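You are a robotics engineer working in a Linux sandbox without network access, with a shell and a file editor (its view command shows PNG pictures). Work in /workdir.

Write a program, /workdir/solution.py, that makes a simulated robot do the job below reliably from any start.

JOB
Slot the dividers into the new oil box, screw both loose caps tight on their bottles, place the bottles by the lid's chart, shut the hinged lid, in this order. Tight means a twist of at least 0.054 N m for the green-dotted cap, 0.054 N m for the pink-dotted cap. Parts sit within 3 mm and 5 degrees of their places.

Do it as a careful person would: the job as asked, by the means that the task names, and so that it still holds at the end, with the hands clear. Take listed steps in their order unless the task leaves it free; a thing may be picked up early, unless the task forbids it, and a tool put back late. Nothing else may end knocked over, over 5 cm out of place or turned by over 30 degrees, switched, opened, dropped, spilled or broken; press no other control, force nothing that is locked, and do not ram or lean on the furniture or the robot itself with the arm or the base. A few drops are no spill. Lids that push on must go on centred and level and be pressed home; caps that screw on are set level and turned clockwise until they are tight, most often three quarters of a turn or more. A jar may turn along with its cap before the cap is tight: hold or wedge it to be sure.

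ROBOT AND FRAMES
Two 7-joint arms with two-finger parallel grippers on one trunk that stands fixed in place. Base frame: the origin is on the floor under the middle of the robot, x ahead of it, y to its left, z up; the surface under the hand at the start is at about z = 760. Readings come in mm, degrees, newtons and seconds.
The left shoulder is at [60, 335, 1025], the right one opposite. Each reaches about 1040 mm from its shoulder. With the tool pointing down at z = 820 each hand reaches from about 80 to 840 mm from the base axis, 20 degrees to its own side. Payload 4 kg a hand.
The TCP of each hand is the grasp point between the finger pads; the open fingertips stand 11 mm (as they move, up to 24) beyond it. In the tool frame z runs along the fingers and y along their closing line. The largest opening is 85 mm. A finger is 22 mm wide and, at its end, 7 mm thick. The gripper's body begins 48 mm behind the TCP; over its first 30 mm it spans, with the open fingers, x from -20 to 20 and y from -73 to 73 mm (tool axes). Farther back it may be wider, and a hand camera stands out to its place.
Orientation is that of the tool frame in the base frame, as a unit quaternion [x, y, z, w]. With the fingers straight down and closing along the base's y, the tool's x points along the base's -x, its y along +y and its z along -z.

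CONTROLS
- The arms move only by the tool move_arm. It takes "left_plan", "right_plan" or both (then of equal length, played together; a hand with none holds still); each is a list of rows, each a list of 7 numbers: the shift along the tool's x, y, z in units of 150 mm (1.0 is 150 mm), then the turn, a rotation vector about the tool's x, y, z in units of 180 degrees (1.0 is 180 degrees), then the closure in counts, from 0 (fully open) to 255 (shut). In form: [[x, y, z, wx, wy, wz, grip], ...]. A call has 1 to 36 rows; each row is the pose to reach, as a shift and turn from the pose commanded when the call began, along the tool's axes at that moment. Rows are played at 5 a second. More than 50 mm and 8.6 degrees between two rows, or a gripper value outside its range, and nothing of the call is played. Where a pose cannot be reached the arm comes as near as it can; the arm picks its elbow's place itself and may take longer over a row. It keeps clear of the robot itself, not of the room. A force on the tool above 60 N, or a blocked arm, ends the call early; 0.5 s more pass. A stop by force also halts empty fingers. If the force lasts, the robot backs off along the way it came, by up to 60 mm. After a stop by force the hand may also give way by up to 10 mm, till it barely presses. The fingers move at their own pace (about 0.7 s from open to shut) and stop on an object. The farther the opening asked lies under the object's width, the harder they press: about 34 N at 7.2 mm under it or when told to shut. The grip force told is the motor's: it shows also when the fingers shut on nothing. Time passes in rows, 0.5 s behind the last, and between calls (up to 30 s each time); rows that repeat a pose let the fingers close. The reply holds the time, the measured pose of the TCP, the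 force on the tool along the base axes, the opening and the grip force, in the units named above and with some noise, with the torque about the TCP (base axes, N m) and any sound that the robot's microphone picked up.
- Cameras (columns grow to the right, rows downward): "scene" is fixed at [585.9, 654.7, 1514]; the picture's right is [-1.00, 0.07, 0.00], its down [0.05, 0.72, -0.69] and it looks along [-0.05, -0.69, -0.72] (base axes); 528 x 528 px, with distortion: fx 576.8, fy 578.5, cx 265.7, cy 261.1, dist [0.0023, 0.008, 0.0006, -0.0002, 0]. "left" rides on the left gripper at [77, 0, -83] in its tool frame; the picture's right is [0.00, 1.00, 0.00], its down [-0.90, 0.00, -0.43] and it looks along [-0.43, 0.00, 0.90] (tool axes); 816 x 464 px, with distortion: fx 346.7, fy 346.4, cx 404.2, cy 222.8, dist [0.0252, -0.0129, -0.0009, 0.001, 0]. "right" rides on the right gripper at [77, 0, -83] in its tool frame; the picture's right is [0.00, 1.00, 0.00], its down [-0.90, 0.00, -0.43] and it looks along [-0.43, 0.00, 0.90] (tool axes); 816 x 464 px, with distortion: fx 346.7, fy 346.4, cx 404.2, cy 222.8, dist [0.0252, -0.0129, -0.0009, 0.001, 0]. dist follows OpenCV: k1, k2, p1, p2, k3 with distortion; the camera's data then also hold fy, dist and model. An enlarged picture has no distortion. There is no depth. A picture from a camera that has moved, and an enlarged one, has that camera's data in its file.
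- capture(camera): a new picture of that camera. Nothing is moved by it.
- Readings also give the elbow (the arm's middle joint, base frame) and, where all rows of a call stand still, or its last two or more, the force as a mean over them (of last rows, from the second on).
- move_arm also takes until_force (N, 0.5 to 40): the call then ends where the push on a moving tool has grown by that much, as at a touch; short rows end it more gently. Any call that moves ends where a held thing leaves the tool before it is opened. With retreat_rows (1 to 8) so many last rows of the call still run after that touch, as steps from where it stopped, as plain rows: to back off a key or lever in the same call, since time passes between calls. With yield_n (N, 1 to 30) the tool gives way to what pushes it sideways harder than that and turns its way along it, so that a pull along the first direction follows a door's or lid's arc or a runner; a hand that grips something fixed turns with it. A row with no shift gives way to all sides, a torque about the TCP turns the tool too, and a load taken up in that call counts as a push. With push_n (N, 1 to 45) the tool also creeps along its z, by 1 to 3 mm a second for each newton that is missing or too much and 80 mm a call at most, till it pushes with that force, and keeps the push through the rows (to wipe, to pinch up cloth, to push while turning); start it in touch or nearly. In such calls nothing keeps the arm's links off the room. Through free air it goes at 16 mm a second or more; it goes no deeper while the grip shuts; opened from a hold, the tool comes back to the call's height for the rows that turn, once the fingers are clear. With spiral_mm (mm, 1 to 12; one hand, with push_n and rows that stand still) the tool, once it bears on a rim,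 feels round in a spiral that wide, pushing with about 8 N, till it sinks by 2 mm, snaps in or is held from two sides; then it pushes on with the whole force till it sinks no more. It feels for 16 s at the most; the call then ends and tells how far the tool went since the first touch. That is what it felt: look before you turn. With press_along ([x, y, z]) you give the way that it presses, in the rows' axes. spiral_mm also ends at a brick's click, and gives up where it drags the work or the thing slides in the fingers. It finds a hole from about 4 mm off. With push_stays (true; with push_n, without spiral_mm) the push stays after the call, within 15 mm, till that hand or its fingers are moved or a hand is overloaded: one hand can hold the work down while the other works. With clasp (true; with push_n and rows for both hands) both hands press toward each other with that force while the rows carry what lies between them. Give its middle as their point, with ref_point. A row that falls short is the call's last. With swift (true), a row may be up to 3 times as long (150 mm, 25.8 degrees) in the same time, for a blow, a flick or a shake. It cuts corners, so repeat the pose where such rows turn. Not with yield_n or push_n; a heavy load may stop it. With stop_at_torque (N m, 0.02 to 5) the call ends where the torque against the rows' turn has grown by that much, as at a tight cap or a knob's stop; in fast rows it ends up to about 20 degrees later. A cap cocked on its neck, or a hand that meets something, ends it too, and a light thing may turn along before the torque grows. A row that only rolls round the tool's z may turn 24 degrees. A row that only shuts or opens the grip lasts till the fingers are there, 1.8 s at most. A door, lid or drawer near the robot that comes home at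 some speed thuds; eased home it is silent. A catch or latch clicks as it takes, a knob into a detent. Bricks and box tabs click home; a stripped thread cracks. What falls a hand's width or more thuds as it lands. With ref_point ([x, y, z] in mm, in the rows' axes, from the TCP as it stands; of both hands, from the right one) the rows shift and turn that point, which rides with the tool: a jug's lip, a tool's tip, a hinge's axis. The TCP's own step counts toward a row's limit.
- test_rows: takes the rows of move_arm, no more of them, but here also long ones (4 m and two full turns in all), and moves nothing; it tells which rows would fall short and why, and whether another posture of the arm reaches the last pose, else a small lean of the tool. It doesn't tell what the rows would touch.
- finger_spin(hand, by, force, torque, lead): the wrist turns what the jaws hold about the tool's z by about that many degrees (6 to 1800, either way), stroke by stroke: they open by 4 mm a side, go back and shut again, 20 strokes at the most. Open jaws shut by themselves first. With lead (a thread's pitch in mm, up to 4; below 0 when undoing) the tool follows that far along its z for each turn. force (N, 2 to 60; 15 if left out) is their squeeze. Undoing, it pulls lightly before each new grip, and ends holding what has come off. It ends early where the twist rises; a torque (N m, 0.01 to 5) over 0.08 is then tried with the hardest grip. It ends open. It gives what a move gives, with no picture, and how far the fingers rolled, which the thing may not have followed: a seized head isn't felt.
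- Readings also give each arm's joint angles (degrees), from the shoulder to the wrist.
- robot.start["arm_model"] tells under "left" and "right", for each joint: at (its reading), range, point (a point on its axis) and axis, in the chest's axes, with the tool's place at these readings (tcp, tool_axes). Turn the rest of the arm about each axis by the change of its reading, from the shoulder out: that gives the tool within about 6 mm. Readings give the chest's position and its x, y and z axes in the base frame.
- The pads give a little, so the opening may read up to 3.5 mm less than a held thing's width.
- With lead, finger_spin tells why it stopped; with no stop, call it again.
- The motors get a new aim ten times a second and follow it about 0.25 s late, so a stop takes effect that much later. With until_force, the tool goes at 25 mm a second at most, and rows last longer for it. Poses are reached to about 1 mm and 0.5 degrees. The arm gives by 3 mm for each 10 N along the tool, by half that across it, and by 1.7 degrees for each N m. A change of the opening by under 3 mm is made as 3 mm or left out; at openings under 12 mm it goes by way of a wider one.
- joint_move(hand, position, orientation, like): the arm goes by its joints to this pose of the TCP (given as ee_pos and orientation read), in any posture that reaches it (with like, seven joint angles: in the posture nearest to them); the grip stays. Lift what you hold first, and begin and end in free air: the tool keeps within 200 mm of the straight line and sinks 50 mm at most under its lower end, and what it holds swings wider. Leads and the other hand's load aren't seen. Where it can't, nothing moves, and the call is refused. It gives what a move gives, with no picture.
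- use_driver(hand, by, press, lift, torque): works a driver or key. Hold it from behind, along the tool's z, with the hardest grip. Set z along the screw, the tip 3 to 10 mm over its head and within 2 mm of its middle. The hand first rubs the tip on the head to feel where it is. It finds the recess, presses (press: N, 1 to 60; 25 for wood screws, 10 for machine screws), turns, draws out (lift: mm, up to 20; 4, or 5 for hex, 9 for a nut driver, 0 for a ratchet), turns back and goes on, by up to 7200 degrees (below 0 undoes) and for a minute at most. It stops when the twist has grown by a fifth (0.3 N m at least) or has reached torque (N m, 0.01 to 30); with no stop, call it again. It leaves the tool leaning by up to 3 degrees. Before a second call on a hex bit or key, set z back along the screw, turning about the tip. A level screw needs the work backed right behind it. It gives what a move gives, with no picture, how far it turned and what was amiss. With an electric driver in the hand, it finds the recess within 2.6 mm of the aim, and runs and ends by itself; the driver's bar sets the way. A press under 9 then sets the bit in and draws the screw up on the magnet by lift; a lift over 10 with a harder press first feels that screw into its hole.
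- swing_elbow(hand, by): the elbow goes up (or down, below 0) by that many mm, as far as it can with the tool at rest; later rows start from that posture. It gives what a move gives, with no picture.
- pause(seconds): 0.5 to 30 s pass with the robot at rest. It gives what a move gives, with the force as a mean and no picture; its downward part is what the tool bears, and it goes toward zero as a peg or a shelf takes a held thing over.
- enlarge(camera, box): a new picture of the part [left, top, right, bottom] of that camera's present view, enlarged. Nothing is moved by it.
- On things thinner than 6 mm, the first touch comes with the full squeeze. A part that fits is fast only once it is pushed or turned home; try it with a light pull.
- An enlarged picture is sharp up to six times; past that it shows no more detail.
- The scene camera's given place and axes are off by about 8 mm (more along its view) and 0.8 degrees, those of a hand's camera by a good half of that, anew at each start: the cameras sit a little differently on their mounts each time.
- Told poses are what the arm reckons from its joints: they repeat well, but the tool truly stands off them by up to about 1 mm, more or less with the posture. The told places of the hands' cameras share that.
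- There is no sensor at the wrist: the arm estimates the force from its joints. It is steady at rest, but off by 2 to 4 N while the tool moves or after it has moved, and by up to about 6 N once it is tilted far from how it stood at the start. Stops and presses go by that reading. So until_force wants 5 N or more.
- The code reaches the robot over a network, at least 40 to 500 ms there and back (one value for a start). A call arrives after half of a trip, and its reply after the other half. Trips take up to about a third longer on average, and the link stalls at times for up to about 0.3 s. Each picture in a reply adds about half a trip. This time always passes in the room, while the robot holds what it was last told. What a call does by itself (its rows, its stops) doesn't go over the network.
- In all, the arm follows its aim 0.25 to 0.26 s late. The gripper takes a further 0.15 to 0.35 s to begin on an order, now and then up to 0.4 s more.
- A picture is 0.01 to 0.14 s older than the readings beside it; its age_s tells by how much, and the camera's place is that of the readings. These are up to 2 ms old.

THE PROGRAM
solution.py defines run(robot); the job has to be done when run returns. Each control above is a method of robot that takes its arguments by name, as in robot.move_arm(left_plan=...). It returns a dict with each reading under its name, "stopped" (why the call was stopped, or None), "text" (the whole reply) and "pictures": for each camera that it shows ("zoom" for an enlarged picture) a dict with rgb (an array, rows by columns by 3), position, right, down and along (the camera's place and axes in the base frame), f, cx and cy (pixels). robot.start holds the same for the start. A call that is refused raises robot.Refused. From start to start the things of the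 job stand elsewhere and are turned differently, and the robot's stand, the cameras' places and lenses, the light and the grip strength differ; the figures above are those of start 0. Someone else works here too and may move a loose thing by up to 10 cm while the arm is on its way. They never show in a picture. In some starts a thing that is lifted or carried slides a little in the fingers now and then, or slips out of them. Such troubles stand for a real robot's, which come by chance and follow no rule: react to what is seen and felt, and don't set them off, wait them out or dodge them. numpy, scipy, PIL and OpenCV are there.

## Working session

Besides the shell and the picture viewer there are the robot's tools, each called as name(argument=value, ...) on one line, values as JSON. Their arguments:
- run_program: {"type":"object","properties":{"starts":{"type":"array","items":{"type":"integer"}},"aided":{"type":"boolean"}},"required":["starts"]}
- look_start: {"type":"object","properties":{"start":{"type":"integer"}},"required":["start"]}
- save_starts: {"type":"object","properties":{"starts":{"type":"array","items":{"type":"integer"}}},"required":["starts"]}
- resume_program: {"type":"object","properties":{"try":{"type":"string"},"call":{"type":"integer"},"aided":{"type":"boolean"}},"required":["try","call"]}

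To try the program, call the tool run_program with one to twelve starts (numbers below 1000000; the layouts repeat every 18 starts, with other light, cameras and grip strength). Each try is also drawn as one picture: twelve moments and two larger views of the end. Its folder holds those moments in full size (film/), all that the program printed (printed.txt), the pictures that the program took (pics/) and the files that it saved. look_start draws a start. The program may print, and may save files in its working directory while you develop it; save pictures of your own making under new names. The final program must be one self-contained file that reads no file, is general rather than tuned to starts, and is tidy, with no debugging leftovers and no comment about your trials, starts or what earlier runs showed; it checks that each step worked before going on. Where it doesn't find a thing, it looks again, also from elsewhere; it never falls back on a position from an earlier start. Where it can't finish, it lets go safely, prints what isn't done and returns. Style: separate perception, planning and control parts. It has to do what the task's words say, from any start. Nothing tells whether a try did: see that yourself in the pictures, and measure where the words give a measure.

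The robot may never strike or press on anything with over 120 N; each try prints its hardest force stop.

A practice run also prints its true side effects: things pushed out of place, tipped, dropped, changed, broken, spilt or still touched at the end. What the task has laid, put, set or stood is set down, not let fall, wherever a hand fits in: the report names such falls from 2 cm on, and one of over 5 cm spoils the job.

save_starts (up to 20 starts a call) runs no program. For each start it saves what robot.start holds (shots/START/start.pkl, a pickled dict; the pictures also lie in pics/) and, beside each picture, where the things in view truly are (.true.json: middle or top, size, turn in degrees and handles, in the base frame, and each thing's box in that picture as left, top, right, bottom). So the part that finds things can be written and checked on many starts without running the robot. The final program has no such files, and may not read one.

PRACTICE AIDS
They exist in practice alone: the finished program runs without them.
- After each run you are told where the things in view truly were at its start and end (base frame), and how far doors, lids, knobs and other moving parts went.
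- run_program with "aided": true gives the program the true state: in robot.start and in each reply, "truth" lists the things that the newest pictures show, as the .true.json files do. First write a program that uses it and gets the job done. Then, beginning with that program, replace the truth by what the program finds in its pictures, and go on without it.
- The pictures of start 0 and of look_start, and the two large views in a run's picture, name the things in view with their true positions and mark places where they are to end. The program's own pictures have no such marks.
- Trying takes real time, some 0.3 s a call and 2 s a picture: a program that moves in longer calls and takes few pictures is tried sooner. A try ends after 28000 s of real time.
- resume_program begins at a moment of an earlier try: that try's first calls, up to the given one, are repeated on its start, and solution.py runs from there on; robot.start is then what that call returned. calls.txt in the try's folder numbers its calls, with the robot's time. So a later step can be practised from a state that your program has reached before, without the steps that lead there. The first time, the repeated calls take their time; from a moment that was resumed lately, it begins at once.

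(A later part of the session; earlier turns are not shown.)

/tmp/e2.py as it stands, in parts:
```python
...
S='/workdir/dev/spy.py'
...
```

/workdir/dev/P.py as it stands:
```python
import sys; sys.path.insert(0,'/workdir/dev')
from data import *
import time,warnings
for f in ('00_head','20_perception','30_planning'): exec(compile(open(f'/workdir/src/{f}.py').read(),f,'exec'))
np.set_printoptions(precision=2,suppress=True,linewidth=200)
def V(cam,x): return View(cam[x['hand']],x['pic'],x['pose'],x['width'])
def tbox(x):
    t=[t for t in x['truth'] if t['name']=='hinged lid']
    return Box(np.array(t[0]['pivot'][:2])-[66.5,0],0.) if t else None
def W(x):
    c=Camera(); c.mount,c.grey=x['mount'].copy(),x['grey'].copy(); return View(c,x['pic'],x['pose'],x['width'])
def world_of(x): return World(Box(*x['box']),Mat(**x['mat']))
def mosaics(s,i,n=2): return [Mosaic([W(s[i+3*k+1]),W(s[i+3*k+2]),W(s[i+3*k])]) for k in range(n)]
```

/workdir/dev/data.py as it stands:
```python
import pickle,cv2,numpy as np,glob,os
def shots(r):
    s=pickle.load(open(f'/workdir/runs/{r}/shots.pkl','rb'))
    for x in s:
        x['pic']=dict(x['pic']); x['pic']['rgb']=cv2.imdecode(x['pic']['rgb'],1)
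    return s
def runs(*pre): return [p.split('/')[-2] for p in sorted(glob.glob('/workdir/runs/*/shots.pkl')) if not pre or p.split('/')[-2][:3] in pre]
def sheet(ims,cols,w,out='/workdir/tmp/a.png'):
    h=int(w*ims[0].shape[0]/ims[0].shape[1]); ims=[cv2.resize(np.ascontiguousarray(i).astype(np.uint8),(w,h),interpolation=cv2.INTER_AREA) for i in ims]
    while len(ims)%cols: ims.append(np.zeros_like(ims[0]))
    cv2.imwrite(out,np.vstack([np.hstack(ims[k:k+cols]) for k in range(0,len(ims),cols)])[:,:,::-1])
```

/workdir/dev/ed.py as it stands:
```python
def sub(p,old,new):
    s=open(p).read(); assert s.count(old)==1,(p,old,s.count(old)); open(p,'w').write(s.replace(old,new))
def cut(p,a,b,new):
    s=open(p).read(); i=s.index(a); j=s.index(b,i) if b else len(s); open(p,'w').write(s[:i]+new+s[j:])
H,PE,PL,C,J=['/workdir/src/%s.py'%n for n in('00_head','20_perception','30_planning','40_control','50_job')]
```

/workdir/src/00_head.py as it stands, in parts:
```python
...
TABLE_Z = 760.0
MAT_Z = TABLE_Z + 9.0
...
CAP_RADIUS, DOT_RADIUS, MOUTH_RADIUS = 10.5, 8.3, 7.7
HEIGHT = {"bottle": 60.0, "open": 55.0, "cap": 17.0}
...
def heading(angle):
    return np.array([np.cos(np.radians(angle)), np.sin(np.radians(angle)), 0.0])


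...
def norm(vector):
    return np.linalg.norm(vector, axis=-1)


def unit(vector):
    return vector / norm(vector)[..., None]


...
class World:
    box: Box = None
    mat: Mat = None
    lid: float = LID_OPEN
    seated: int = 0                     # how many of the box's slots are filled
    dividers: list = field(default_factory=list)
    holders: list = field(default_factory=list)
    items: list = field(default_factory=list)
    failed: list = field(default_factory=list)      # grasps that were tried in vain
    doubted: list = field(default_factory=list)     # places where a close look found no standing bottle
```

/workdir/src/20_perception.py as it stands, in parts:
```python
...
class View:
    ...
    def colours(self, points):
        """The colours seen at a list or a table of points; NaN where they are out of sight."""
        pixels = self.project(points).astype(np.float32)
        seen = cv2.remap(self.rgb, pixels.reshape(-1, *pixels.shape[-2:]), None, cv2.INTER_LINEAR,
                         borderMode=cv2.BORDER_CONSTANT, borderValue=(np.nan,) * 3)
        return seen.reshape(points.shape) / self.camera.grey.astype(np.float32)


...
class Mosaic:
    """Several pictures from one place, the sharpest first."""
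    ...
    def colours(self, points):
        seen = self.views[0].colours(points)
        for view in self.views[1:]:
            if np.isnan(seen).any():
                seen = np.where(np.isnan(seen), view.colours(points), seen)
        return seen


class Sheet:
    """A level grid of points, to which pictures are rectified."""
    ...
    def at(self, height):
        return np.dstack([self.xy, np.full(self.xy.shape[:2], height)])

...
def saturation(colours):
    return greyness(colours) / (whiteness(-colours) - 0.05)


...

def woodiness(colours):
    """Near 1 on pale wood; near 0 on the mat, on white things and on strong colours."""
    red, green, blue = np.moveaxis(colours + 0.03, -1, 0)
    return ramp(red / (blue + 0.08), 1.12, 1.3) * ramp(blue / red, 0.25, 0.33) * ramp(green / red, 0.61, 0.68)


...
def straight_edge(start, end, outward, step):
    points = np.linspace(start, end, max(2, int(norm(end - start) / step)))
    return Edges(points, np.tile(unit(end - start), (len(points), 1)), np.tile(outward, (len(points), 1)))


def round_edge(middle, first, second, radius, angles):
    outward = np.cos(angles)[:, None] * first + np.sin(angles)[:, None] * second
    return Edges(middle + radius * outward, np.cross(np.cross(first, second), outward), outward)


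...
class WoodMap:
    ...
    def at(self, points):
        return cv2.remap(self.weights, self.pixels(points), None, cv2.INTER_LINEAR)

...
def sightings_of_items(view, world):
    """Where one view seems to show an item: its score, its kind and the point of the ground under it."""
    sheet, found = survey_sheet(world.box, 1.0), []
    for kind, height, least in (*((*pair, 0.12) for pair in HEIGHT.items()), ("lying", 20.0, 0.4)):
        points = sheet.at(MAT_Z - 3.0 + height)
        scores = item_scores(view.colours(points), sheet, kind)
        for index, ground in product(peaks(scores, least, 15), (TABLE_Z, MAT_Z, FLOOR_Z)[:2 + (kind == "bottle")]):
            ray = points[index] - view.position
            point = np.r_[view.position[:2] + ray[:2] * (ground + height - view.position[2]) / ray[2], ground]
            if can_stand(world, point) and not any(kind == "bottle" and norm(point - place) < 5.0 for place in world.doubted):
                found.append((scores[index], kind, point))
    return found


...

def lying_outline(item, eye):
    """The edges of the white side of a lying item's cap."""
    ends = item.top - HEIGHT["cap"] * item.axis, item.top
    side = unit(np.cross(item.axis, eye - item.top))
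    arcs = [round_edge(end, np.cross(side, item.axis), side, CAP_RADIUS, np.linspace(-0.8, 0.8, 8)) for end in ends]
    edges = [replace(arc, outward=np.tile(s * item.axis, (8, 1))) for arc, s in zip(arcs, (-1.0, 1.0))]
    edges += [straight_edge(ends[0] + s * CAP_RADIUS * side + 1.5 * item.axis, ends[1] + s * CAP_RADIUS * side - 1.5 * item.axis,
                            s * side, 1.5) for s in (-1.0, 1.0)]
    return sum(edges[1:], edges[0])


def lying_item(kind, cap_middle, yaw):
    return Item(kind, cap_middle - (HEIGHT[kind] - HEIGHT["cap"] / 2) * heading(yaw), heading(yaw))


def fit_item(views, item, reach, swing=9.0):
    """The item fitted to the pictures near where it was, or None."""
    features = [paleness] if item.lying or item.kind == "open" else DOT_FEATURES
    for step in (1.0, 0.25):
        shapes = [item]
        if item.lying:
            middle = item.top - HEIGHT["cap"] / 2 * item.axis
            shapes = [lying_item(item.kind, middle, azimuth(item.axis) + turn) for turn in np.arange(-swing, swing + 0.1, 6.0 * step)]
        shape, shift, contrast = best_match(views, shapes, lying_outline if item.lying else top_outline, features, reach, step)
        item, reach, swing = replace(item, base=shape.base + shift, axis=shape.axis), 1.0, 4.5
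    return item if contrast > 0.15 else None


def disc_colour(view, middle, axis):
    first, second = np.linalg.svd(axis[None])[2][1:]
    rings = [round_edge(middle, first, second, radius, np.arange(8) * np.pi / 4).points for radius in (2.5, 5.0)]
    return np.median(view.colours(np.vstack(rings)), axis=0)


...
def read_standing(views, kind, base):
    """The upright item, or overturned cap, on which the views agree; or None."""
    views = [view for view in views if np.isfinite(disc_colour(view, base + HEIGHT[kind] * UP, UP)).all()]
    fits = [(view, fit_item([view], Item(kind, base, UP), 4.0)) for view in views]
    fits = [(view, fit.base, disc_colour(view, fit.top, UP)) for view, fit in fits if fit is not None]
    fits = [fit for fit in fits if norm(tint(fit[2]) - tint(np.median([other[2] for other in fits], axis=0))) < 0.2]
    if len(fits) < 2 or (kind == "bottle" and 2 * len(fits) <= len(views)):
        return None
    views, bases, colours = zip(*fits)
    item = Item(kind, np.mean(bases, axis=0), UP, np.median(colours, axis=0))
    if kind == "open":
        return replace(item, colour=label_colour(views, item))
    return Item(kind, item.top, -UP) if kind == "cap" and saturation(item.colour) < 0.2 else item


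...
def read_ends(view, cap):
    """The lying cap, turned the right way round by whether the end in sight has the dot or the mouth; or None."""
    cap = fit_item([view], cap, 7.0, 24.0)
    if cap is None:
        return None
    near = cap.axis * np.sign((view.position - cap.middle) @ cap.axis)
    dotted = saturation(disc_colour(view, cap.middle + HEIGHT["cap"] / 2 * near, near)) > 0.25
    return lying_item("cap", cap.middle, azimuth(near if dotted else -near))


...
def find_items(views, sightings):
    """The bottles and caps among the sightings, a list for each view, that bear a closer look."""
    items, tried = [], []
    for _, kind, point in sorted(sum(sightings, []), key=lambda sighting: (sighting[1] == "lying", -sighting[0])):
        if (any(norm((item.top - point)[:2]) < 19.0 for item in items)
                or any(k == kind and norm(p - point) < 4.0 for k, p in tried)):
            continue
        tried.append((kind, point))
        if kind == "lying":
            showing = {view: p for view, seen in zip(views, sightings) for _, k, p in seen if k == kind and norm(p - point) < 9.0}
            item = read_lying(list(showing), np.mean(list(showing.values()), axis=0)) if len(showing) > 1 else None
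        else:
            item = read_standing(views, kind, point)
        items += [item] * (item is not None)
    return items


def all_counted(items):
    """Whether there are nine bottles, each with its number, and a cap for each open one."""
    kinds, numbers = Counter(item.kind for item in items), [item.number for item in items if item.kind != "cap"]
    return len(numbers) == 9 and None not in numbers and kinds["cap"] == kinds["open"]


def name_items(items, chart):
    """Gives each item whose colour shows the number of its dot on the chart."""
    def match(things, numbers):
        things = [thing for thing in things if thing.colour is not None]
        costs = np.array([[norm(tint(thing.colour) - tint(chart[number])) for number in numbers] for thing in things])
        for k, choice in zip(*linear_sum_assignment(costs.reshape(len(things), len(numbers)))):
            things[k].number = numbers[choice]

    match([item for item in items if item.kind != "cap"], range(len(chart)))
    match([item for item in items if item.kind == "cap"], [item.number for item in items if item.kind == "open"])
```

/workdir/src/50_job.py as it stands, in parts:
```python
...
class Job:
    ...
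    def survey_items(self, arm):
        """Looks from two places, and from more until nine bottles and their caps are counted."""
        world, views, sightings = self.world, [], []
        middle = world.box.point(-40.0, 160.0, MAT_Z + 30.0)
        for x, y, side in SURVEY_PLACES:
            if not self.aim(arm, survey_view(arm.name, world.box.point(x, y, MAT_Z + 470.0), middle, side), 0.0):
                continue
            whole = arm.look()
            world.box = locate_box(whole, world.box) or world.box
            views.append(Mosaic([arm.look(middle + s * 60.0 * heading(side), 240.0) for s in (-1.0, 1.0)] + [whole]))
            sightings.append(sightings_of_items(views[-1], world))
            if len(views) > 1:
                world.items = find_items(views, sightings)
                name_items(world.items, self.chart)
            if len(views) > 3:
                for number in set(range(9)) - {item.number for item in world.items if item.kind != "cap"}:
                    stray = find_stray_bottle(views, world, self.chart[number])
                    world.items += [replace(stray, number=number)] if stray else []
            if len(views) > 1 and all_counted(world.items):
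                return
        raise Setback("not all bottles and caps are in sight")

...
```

View /workdir/tmp/a.png

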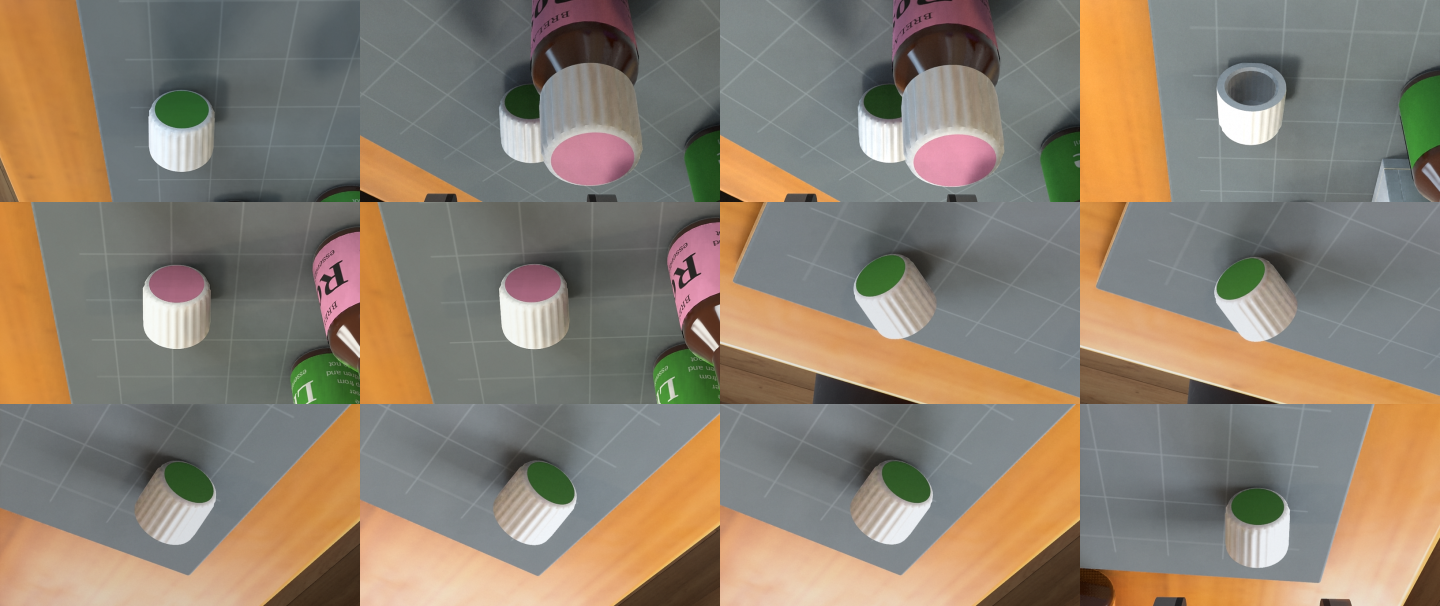

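```bash
cd /workdir/dev && cat > /tmp/e8.py <<'EOF'
from ed import *
cut(PE,"def lying_outline","def lying_item",'''def lying_outline(item, eye):
    """The edges of the white of a lying item's cap: its sides, its ends, and the dot or mouth that is in sight."""
    middle, half = item.top - HEIGHT["cap"] / 2 * item.axis, HEIGHT["cap"] / 2
    side = unit(np.cross(item.axis, eye - middle))
    edges = [straight_edge(*(middle + s * CAP_RADIUS * side + end * (half - 2.0) * item.axis for end in (-1.0, 1.0)), s * side, 1.5)
             for s in (-1.0, 1.0)]
    for way in (item.axis, -item.axis):
        face = middle + half * way, np.cross(side, item.axis), side
        if unit(eye - middle) @ way > 0.25 and (item.kind == "cap" or way is item.axis):
            disc = round_edge(*face, (DOT_RADIUS + MOUTH_RADIUS) / 2, np.linspace(-2.4, 2.4, 17))
            edges.append(replace(disc, outward=-disc.outward))
        else:
            edges.append(replace(round_edge(*face, CAP_RADIUS - 0.7, np.linspace(-1.0, 1.0, 10)), outward=np.tile(way, (10, 1))))
    return sum(edges[1:], edges[0])


''')
EOF
PYTHONPATH=. python /tmp/e8.py; python t_ly.py; sed -i 's/features, reach, step)$/features, reach, step, 60 if item.lying else 75)/' ../src/20_perception.py; grep -n "60 if item.lying" ../src/20_perception.py | cut -c1-60; python t_ly.py
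```

```text
030_start404 69 tell_ends [-3.7 -0.5 -0.1]
194 none 7 Counter({'027_start381': 6, '030_start198': 1})
(1, 1) 92 rms [1.   0.68 2.82] max [3.73 1.96 8.36]
(0, 1) 79 rms [0.96 0.79 3.36] max [2.16 1.8  9.27]
(0, 0) 16 rms [1.11 0.68 0.8 ] max [2.92 1.12 1.62]
577:        shape, shift, contrast = best_match(views, shape
030_start404 69 tell_ends [-3.7 -0.5 -0.1]
194 none 0 Counter()
(1, 1) 92 rms [1.   0.68 2.82] max [3.73 1.96 8.36]
(0, 1) 86 rms [0.93 0.79 3.9 ] max [2.16 1.8  9.78]
(0, 0) 16 rms [1.11 0.68 0.8 ] max [2.92 1.12 1.62]
```

```bash
cd /workdir/dev; cat > /tmp/q.py <<'EOF'
from P import *
D=pickle.load(open('/workdir/tmp/ly.pkl','rb')); S=[]; fp=0;n=0
for x in D:
    x['pic']=dict(x['pic']); x['pic']['rgb']=cv2.imdecode(x['pic']['rgb'],1); v=W(x); t=x['t']
    if 'dotted' not in t['name']: continue
    c=np.array(t['centre'],float)+[0,-1,0]; c[2]=(MAT_Z if c[2]>776 else TABLE_Z)+10.5; a=t['yaw']+90
    for o in (-32,32): n+=1; fp+=fit_item([v],lying_item('cap',c+o*heading(a+90),a),7.) is not None
    if x['tag']!='tell_ends': continue
    f=read_ends(v,lying_item('cap',c,a)); near=f.axis*np.sign((v.position-f.middle)@f.axis)
    S.append((round(float(saturation(disc_colour(v,f.middle+8.5*near,near))),2),t['name'][0]+x['run'][9:]))
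print(fp,n); import collections; d=collections.defaultdict(list)
for s,k in sorted(S): d[k].append(s)
for k in d: print(k,sorted(set(d[k])))
EOF
PYTHONPATH=. python /tmp/q.py; cat t_items2.py
```

```text
from t_cal import *
import P
def evaluate(r,verbose=False,recalibrate=True,limit=99):
    s=shots(r); idx=[k for k,x in enumerate(s) if x['tag']=='survey_items' and x['target'] is None]
    if not idx: return
    c=recal(s,'left')[0] if recalibrate else None
    V_=(lambda x:View(c,x['pic'],x['pose'],x['width'])) if c else W
    x=[x for x in s if x['tag']=='look_at_chart'][-1]; chart=read_chart(V_(x),Box(*x['box']))
    groups=[]
    for k in idx:
        if groups and groups[-1][-1]==k-3 and len(groups[-1])<6: groups[-1].append(k)
        else: groups.append([k])
    bad=0;errs=[]
    for g in groups[:limit]:
        if len(g)<2: continue
        w=world_of(s[g[1]+1]); w.box=locate_box(V_(s[g[1]]),w.box) or w.box
        ms=[Mosaic([V_(s[k+1]),V_(s[k+2]),V_(s[k])]) for k in g]; sg=[sightings_of_items(m,w) for m in ms]
        for n in sorted({2,len(g)}):
            t=time.time(); items=find_items(ms[:n],sg[:n]); name_items(items,chart); res=judge(items,titems(*s[g[0]:g[0]+3*n])); errs.append(res[1])
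            if res[0] or verbose: print(r,g[0],n,[len(q) for q in sg[:n]],*res,'%.1f'%(time.time()-t))
    print(r,len(groups),'groups; max spread',max(errs))
if __name__=='__main__':
    for r in runs(*sys.argv[1:]): evaluate(r,recalibrate=r[:3]<'019')Traceback (most recent call last):
  File "/tmp/q.py", line 1, in <module>
    from P import *
  File "/workdir/dev/P.py", line 2, in <module>
    from data import *
  File "/workdir/dev/data.py", line 1, in <module>
    import pickle,cv2,numpy as np,glob,os
ModuleNotFoundError: No module named 'cv2'
```

```bash
cd /workdir/dev; PYTHONPATH=.:$PYTHONPATH python /tmp/q.py; (timeout 500 python t_items2.py 029 > /tmp/o1.txt 2>&1 & timeout 500 python t_items2.py 030 > /tmp/o2.txt 2>&1; wait); cat /tmp/o1.txt /tmp/o2.txt | cut -c1-170 | head -70
```

```text
029_start381 53 2 [33, 29] ['MISS cap pink-dotted'] 0.5 0.1
029_start381 63 2 [31, 27] ['yaw pink-dotted 90/262'] 0.7 0.2
029_start381 71 2 [31, 27] ['MISS cap pink-dotted lying', 'FALSE bottle [475.  78. 782.] [-1. -0.  0.]'] 0.5 0.2
029_start381 71 4 [31, 27, 42, 36] ['yaw pink-dotted 0/-7'] 0.8 0.5
029_start381 85 2 [33, 29] ['yaw pink-dotted 27/20'] 0.7 0.2
029_start381 93 2 [35, 27] ['yaw pink-dotted 90/83'] 0.5 0.4
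029_start381 210 4 [28, 25, 31, 22] ['MISS bottle lime', 'MISS bottle clove', 'MISS bottle mandarin', 'FALSE cap [457. 238. 769.] [0. 0. 1.]', 'FALSE cap [592. 106. 769.]
029_start381 32 groups; max spread 1.0
029_start383 110 4 [31, 31, 32, 24] ['MISS bottle patchouli', 'MISS bottle chamomile', 'MISS bottle juniper', 'FALSE cap [656. 295. 769.] [0. 0. 1.]', 'FALSE cap [715. 21
029_start383 203 2 [34, 16] ['MISS bottle patchouli lying'] 1.2 0.6
029_start383 203 4 [34, 16, 29, 18] ['MISS bottle patchouli lying'] 1.4 2.3
029_start383 216 2 [19, 21] ['MISS bottle patchouli lying'] 1.4 0.9
029_start383 216 3 [19, 21, 24] ['MISS bottle patchouli lying', 'FALSE bottle [647. 205. 769.] [0. 0. 1.]'] 1.4 0.9
029_start383 227 2 [18, 25] ['MISS bottle patchouli lying'] 1.2 0.7
029_start383 227 4 [18, 25, 39, 22] ['MISS bottle patchouli lying'] 1.3 2.9
029_start383 240 2 [27, 20] ['MISS bottle patchouli lying'] 1.4 0.5
029_start383 240 4 [27, 20, 23, 18] ['MISS bottle patchouli lying'] 1.6 1.7
029_start383 253 2 [35, 21] ['MISS bottle patchouli lying', 'MISS bottle juniper lying', 'FALSE cap [628. 166. 780.] [0.8 0.6 0. ]'] 1.1 0.6
029_start383 253 6 [35, 21, 33, 22, 29, 25] ['MISS bottle patchouli lying', 'MISS bottle juniper lying', 'FALSE cap [653. 193. 769.] [0. 0. 1.]', 'FALSE cap [629. 166. 78
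029_start383 271 2 [22, 34] ['MISS bottle patchouli lying'] 1.1 0.4
029_start383 271 3 [22, 34, 32] ['MISS bottle patchouli lying', 'FALSE bottle [647. 206. 769.] [0. 0. 1.]'] 1.3 1.1
029_start383 282 2 [19, 20] ['MISS bottle patchouli lying'] 1.1 0.8
029_start383 282 3 [19, 20, 28] ['MISS bottle patchouli lying', 'FALSE bottle [647. 205. 769.] [0. 0. 1.]'] 1.2 0.9
029_start383 293 2 [20, 16] ['MISS bottle patchouli lying'] 1.1 0.9
029_start383 293 4 [20, 16, 39, 19] ['MISS bottle patchouli lying'] 1.5 3.0
029_start383 306 2 [29, 18] ['MISS bottle patchouli lying'] 1.2 0.9
029_start383 306 4 [29, 18, 27, 21] ['MISS bottle patchouli lying'] 1.3 2.7
029_start383 319 2 [20, 22] ['MISS bottle patchouli lying'] 1.1 1.2
Traceback (most recent call last):
  File "/workdir/dev/t_items2.py", line 23, in <module>
    for r in runs(*sys.argv[1:]): evaluate(r,recalibrate=r[:3]<'019')
                                  ~~~~~~~~^^^^^^^^^^^^^^^^^^^^^^^^^^^
  File "/workdir/dev/t_items2.py", line 19, in evaluate
    t=time.time(); items=find_items(ms[:n],sg[:n]); name_items(items,chart); res=judge(items,titems(*s[g[0]:g[0]+3*n])); errs.append(res[1])
                                                    ~~~~~~~~~~^^^^^^^^^^^^^
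  File "20_perception", line 731, in name_items
  File "20_perception", line 727, in match
ValueError: cannot reshape array of size 36 into shape (4,1)
030_start198 38 2 [30, 24] ['yaw pink-dotted 58/234'] 0.9 1.1
030_start198 38 3 [30, 24, 40] ['yaw pink-dotted 58/234'] 1.0 1.3
030_start198 18 groups; max spread 1.4
030_start207 37 2 [40, 41] ['yaw green-dotted 16/10'] 0.9 0.6
030_start207 46 2 [45, 42] ['yaw green-dotted 16/10'] 1.0 0.5
030_start207 46 6 [45, 42, 42, 29, 32, 31] ['MISS bottle clove', 'WRONG mandarin as clove', 'yaw green-dotted 16/10', 'FALSE cap [536. 382. 769.] [0. 0. 1.]', 'FALSE cap 
030_start207 64 2 [34, 42] ['yaw green-dotted 16/10'] 0.8 0.8
030_start207 64 6 [34, 42, 43, 42, 31, 36] ['MISS bottle patchouli', 'MISS bottle juniper', 'yaw green-dotted 16/10', 'FALSE cap [575. 292. 769.] [0. 0. 1.]', 'FALSE cap 
030_start207 82 2 [35, 33] ['yaw green-dotted 16/10'] 1.0 0.6
030_start207 82 6 [35, 33, 32, 40, 37, 42] ['MISS bottle chamomile', 'MISS bottle pepper', 'MISS bottle juniper', 'FALSE cap [563. 235. 769.] [0. 0. 1.]', 'FALSE cap [575
030_start207 100 2 [34, 34] ['yaw green-dotted 16/10'] 0.9 0.6
030_start207 100 6 [34, 34, 39, 34, 30, 31] ['MISS bottle pepper', 'MISS bottle juniper', 'yaw green-dotted 16/10', 'FALSE cap [580. 323. 769.] [0. 0. 1.]', 'FALSE cap [4
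030_start207 5 groups; max spread 1.0
030_start383 79 4 [31, 23, 30, 22] ['MISS bottle patchouli', 'MISS bottle lime', 'MISS bottle chamomile', 'MISS bottle juniper', 'FALSE cap [715. 213. 769.] [0. 0. 1.]', 
030_start383 93 2 [37, 29] ['MISS bottle lime lying'] 1.0 1.1
030_start383 93 6 [37, 29, 44, 32, 32, 28] ['MISS bottle patchouli', 'MISS bottle chamomile', 'MISS bottle pepper', 'MISS bottle mandarin', 'FALSE cap [656. 295. 769.] [0
030_start383 19 groups; max spread 1.4
030_start404 55 2 [30, 26] ['yaw pink-dotted 0/-6'] 1.6 0.2
030_start404 78 2 [31, 26] ['yaw pink-dotted 61/56'] 0.7 0.6
030_start404 128 4 [28, 23, 27, 22] ['MISS bottle lime', 'MISS bottle jasmine', 'MISS bottle chamomile', 'MISS bottle pepper', 'MISS bottle juniper', 'FALSE cap [619. 142
030_start404 21 groups; max spread 8.5
030_start411 87 2 [37, 25] ['yaw green-dotted -3/170'] 0.7 0.6
030_start411 96 2 [30, 23] ['yaw green-dotted -2/170'] 0.7 0.6
030_start411 103 2 [28, 23] ['yaw green-dotted 2/170'] 0.7 0.2
030_start411 111 2 [33, 26] ['yaw green-dotted 38/32'] 0.7 0.6
030_start411 142 4 [33, 22, 32, 21] ['MISS bottle patchouli', 'MISS bottle lime', 'MISS bottle chamomile', 'MISS bottle juniper', 'FALSE cap [620. 170. 769.] [0. 0. 1.]',
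030_start411 235 2 [14, 18] ['FALSE cap [491.  82. 769.] [0. 0. 1.]'] 1.0 0.2
030_start411 235 6 [14, 18, 28, 19, 26, 14] ['FALSE cap [487.  71. 769.] [0. 0. 1.]'] 0.9 2.5
030_start411 22 groups; max spread 1.1
030_start413 31 2 [29, 28] ['yaw green-dotted -2/3'] 1.2 0.3
030_start413 40 2 [27, 24] ['yaw green-dotted -2/3'] 1.1 0.3
030_start413 47 2 [30, 25] ['yaw green-dotted -2/3'] 1.2 0.3Traceback (most recent call last):
  File "/tmp/q.py", line 9, in <module>
    f=read_ends(v,lying_item('cap',c,a)); near=f.axis*np.sign((v.position-f.middle)@f.axis)
                                               ^^^^^^
AttributeError: 'NoneType' object has no attribute 'axis'
```

```bash
cd /workdir/dev; python - <<'EOF'
from ed import *
sub('/workdir/dev/t_items2.py',"and len(groups[-1])<6:","and norm(s[k]['pose'][:3]-s[groups[-1][0]]['pose'][:3])>25:")
sub('/workdir/dev/t_items2.py',"errs.append(res[1])\n","errs.append(res[1]); res=([e for e in res[0] if not e.startswith('yaw') or 12<abs(eval(e.split()[-1].replace('/','-(')+')'))%180<168],res[1])\n")
sub(PE,'''[item.number for item in items if item.kind == "open"])''','''[item.number for item in items if item.kind == "open" and item.number is not None])''')
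sub('/tmp/q.py',"f=read_ends(v,lying_item('cap',c,a)); near","f=read_ends(v,lying_item('cap',c,a))\n    if f is None: print('none',x['run'],x['i']); continue\n    near")
EOF
PYTHONPATH=.:$PYTHONPATH python /tmp/q.py; (timeout 500 python t_items2.py 029 020 > /tmp/o1.txt 2>&1 & timeout 500 python t_items2.py 030 021 > /tmp/o2.txt 2>&1; wait); cat /tmp/o1.txt /tmp/o2.txt | grep -v "^029_start383 [23]\|^029_start413 [123].. \|groups; max spread [01]" | cut -c1-170 | head -40
```

```text
none 030_start411 109
0 356
p381 [0.03, 0.05, 0.11, 0.16, 0.23, 0.37, 0.41]
p404 [0.03, 0.11, 0.12, 0.13, 0.38]
p383 [0.04, 0.11, 0.17, 0.18, 0.4, 0.41]
p413 [0.12, 0.13, 0.14, 0.16, 0.18, 0.39, 0.4, 0.41, 0.42]
g413 [0.17, 0.2]
p198 [0.19]
g198 [0.22, 0.52, 0.53, 0.54, 0.55, 0.56, 0.57, 0.58]
g411 [0.56]
020_start0 24 groups; max spread 3.5
029_start381 53 2 [33, 29] ['MISS cap pink-dotted'] 0.5 0.1
029_start381 71 2 [31, 27] ['MISS cap pink-dotted lying', 'FALSE bottle [475.  78. 782.] [-1. -0.  0.]'] 0.5 0.2
029_start413 414 2 [18, 19] ['MISS bottle clove lying'] 1.0 0.2
029_start413 414 6 [18, 19, 35, 26, 32, 15] ['MISS bottle clove lying'] 0.9 1.8
021_start307 16 groups; max spread 9.0
030_start383 93 2 [37, 29] ['MISS bottle lime lying'] 1.0 1.4
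030_start383 93 4 [37, 29, 44, 32] ['MISS bottle lime lying'] 1.1 4.5
030_start404 22 groups; max spread 8.5
030_start411 235 2 [14, 18] ['FALSE cap [491.  82. 769.] [0. 0. 1.]'] 1.0 0.1
030_start411 235 6 [14, 18, 28, 19, 26, 14] ['FALSE cap [487.  71. 769.] [0. 0. 1.]'] 0.9 2.2
```

```bash
cd /workdir/dev; sed -i 's/float(saturation(disc_colour(v,f.middle+8.5\*near,near)))/float((lambda c:abs(c[1]-(c[0]+c[2])\/2)\/(c.mean()+.05))(disc_colour(v,f.middle+8.5*near,near)))/' /tmp/q.py; PYTHONPATH=.:$PYTHONPATH python /tmp/q.py; python - <<'EOF'
from P import *
s=shots('030_start411'); ims=[s[109]['pic']['rgb']]
for k in (235,238,241,244,247):
    v=Mosaic([W(s[k+1]),W(s[k+2]),W(s[k])]); sh=Sheet((420,20),(560,160),.4); c=np.nan_to_num(v.colours(sh.at(786.)))*110; ims.append(np.clip(c[::-1,::-1],0,255))
ims[0]=ims[0][:,176:640]; sheet(ims,6,260)
print([ (t['name'],t['centre'],t['tilt']) for t in s[235]['truth'] if 'rose' in t['name'] or 'pink' in t['name']])
s=shots('029_start381'); print(s[53]['tag'])
EOF
```

```text
none 030_start411 109
0 356
g413 [0.0]
p381 [0.0, 0.01, 0.02, 0.34, 0.35]
p383 [0.0, 0.01, 0.03, 0.33, 0.34, 0.35]
p404 [0.0, 0.01, 0.35]
p413 [0.0, 0.01, 0.33, 0.34, 0.35]
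g198 [0.01, 0.65, 0.66, 0.67, 0.68, 0.69, 0.7, 0.73, 0.74, 0.75, 0.76]
p198 [0.03]
g411 [0.71]
[('rose oil bottle', [488.0, 90.0, 781.0], 90), ('pink-dotted cap', [495.0, 112.0, 781.0], 90)]
survey_items
```

View /workdir/tmp/a.png

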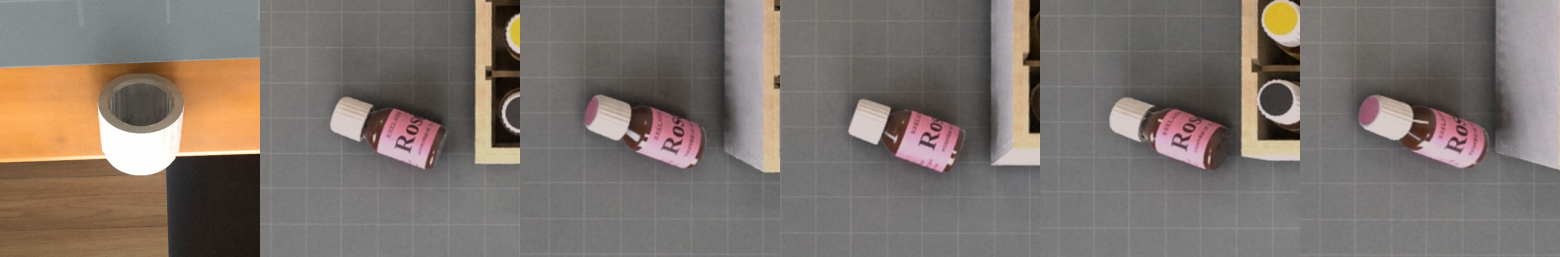

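```bash
cd /workdir/dev && cat > /tmp/e9.py <<'EOF'
from ed import *
cut(PE,"        if unit(eye - middle) @ way > 0.25","    return sum(edges[1:], edges[0])\n\n\ndef lying_item",'''        edges.append(replace(round_edge(*face, CAP_RADIUS - 0.7, np.linspace(-1.0, 1.0, 9)), outward=np.tile(way, (9, 1))))
        if unit(eye - middle) @ way > 0.25 and (item.kind == "cap" or way is item.axis):
            disc = round_edge(*face, (DOT_RADIUS + MOUTH_RADIUS) / 2, np.linspace(-2.4, 2.4, 13))
            edges.append(replace(disc, outward=-disc.outward))
''')
sub(PE,"60 if item.lying else 75","55 if item.lying else 75")
sub(PE,'''def woodiness(colours):''','''def is_dot(colour):
    """Whether the colour is a loose cap's green or pink; its inside is neither, in warm light or cold."""
    return bool(abs(colour[1] - (colour[0] + colour[2]) / 2) > 0.13 * (colour.mean() + 0.05))


def woodiness(colours):''')
sub(PE,'''    dotted = saturation(disc_colour(view, cap.middle + HEIGHT["cap"] / 2 * near, near)) > 0.25
''','''    dotted = is_dot(disc_colour(view, cap.middle + HEIGHT["cap"] / 2 * near, near))
''')
sub(PE,'if kind == "cap" and saturation(item.colour) < 0.2 else item','if kind == "cap" and not is_dot(item.colour) else item')
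sub(PE,'not any(kind == "bottle" and norm(point - place) < 5.0 for place in world.doubted)','not any(kind != "lying" and norm(point - place) < 5.0 for place in world.doubted)')
sub(PE,'''        items += [item] * (item is not None)
    return items
''','''        items += [item] * (item is not None)
    bodies = [item.base + h * item.axis for item in items if item.lying and item.kind != "cap" for h in (8.0, 20.0, 32.0)]
    return [item for item in items if item.lying or all(norm((item.base - body)[:2]) > item.radius + 8.0 for body in bodies)]
''')
sub(PE,'''def all_counted(items):
    """Whether there are nine bottles, each with its number, and a cap for each open one."""''','''def all_counted(items, spare):
    """Whether there are nine bottles, each with its number, a cap for each open one, and no more than that many to spare."""''')
sub(PE,'kinds["cap"] == kinds["open"]','0 <= kinds["cap"] - kinds["open"] <= spare')
sub(J,"            if len(views) > 1 and all_counted(world.items):\n                return\n","            if len(views) > 1 and all_counted(world.items, len(views) // 4):\n                return\n        world.doubted.clear()\n")
sub(H,"# places where a close look found no standing bottle","# places where a close look found nothing standing")
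EOF
PYTHONPATH=.:$PYTHONPATH python /tmp/e9.py; python t_ly.py; PYTHONPATH=.:$PYTHONPATH python /tmp/q.py | head -3;  (timeout 500 python t_items2.py 029 020 > /tmp/o1.txt 2>&1 & timeout 500 python t_items2.py 030 021 > /tmp/o2.txt 2>&1; wait); cat /tmp/o1.txt /tmp/o2.txt | grep -v "^029_start413 [123].. \|groups; max spread [01]\|\['MISS bottle patchouli lying'\]" | cut -c1-170 | head -40
```

```text
194 none 0 Counter()
(1, 1) 92 rms [0.93 0.67 3.35] max [2.87 2.01 9.83]
(0, 1) 86 rms [0.98 0.81 3.67] max [2.32 1.8  9.27]
(0, 0) 16 rms [1.11 0.68 1.17] max [2.92 1.12 3.31]
1 356
p381 [0.0, 0.01, 0.02, 0.03, 0.34]
p383 [0.0, 0.01, 0.03, 0.33, 0.34, 0.35]
020_start0 24 groups; max spread 3.5
029_start381 53 2 [33, 29] ['MISS cap pink-dotted'] 0.5 0.1
029_start381 71 2 [31, 27] ['MISS open lime', 'WRONG green-dotted as rose', 'MISS cap pink-dotted lying', 'FALSE bottle [475.  78. 782.] [-1. -0.  0.]'] 0.5 0.2
029_start383 253 2 [35, 21] ['MISS bottle patchouli lying', 'MISS bottle juniper lying', 'FALSE cap [628. 166. 780.] [0.8 0.6 0. ]'] 1.1 0.6
029_start383 253 6 [35, 21, 33, 22, 29, 25] ['MISS bottle patchouli lying', 'MISS bottle juniper lying', 'FALSE cap [653. 193. 769.] [0. 0. 1.]', 'FALSE cap [629. 166. 78
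029_start383 271 3 [22, 34, 32] ['MISS bottle patchouli lying', 'FALSE bottle [647. 206. 769.] [0. 0. 1.]'] 1.3 1.1
029_start413 414 2 [18, 19] ['MISS bottle clove lying'] 0.9 0.2
029_start413 414 6 [18, 19, 35, 26, 32, 15] ['MISS bottle clove lying'] 0.9 1.9
021_start307 16 groups; max spread 9.0
030_start383 93 2 [37, 29] ['MISS bottle lime lying'] 1.0 1.1
030_start383 93 4 [37, 29, 44, 32] ['MISS bottle lime lying'] 1.1 3.3
030_start404 22 groups; max spread 8.5
030_start411 235 6 [14, 18, 28, 19, 26, 14] ['FALSE cap [482.  78. 780.] [0.2 1.  0. ]'] 0.9 2.2
```

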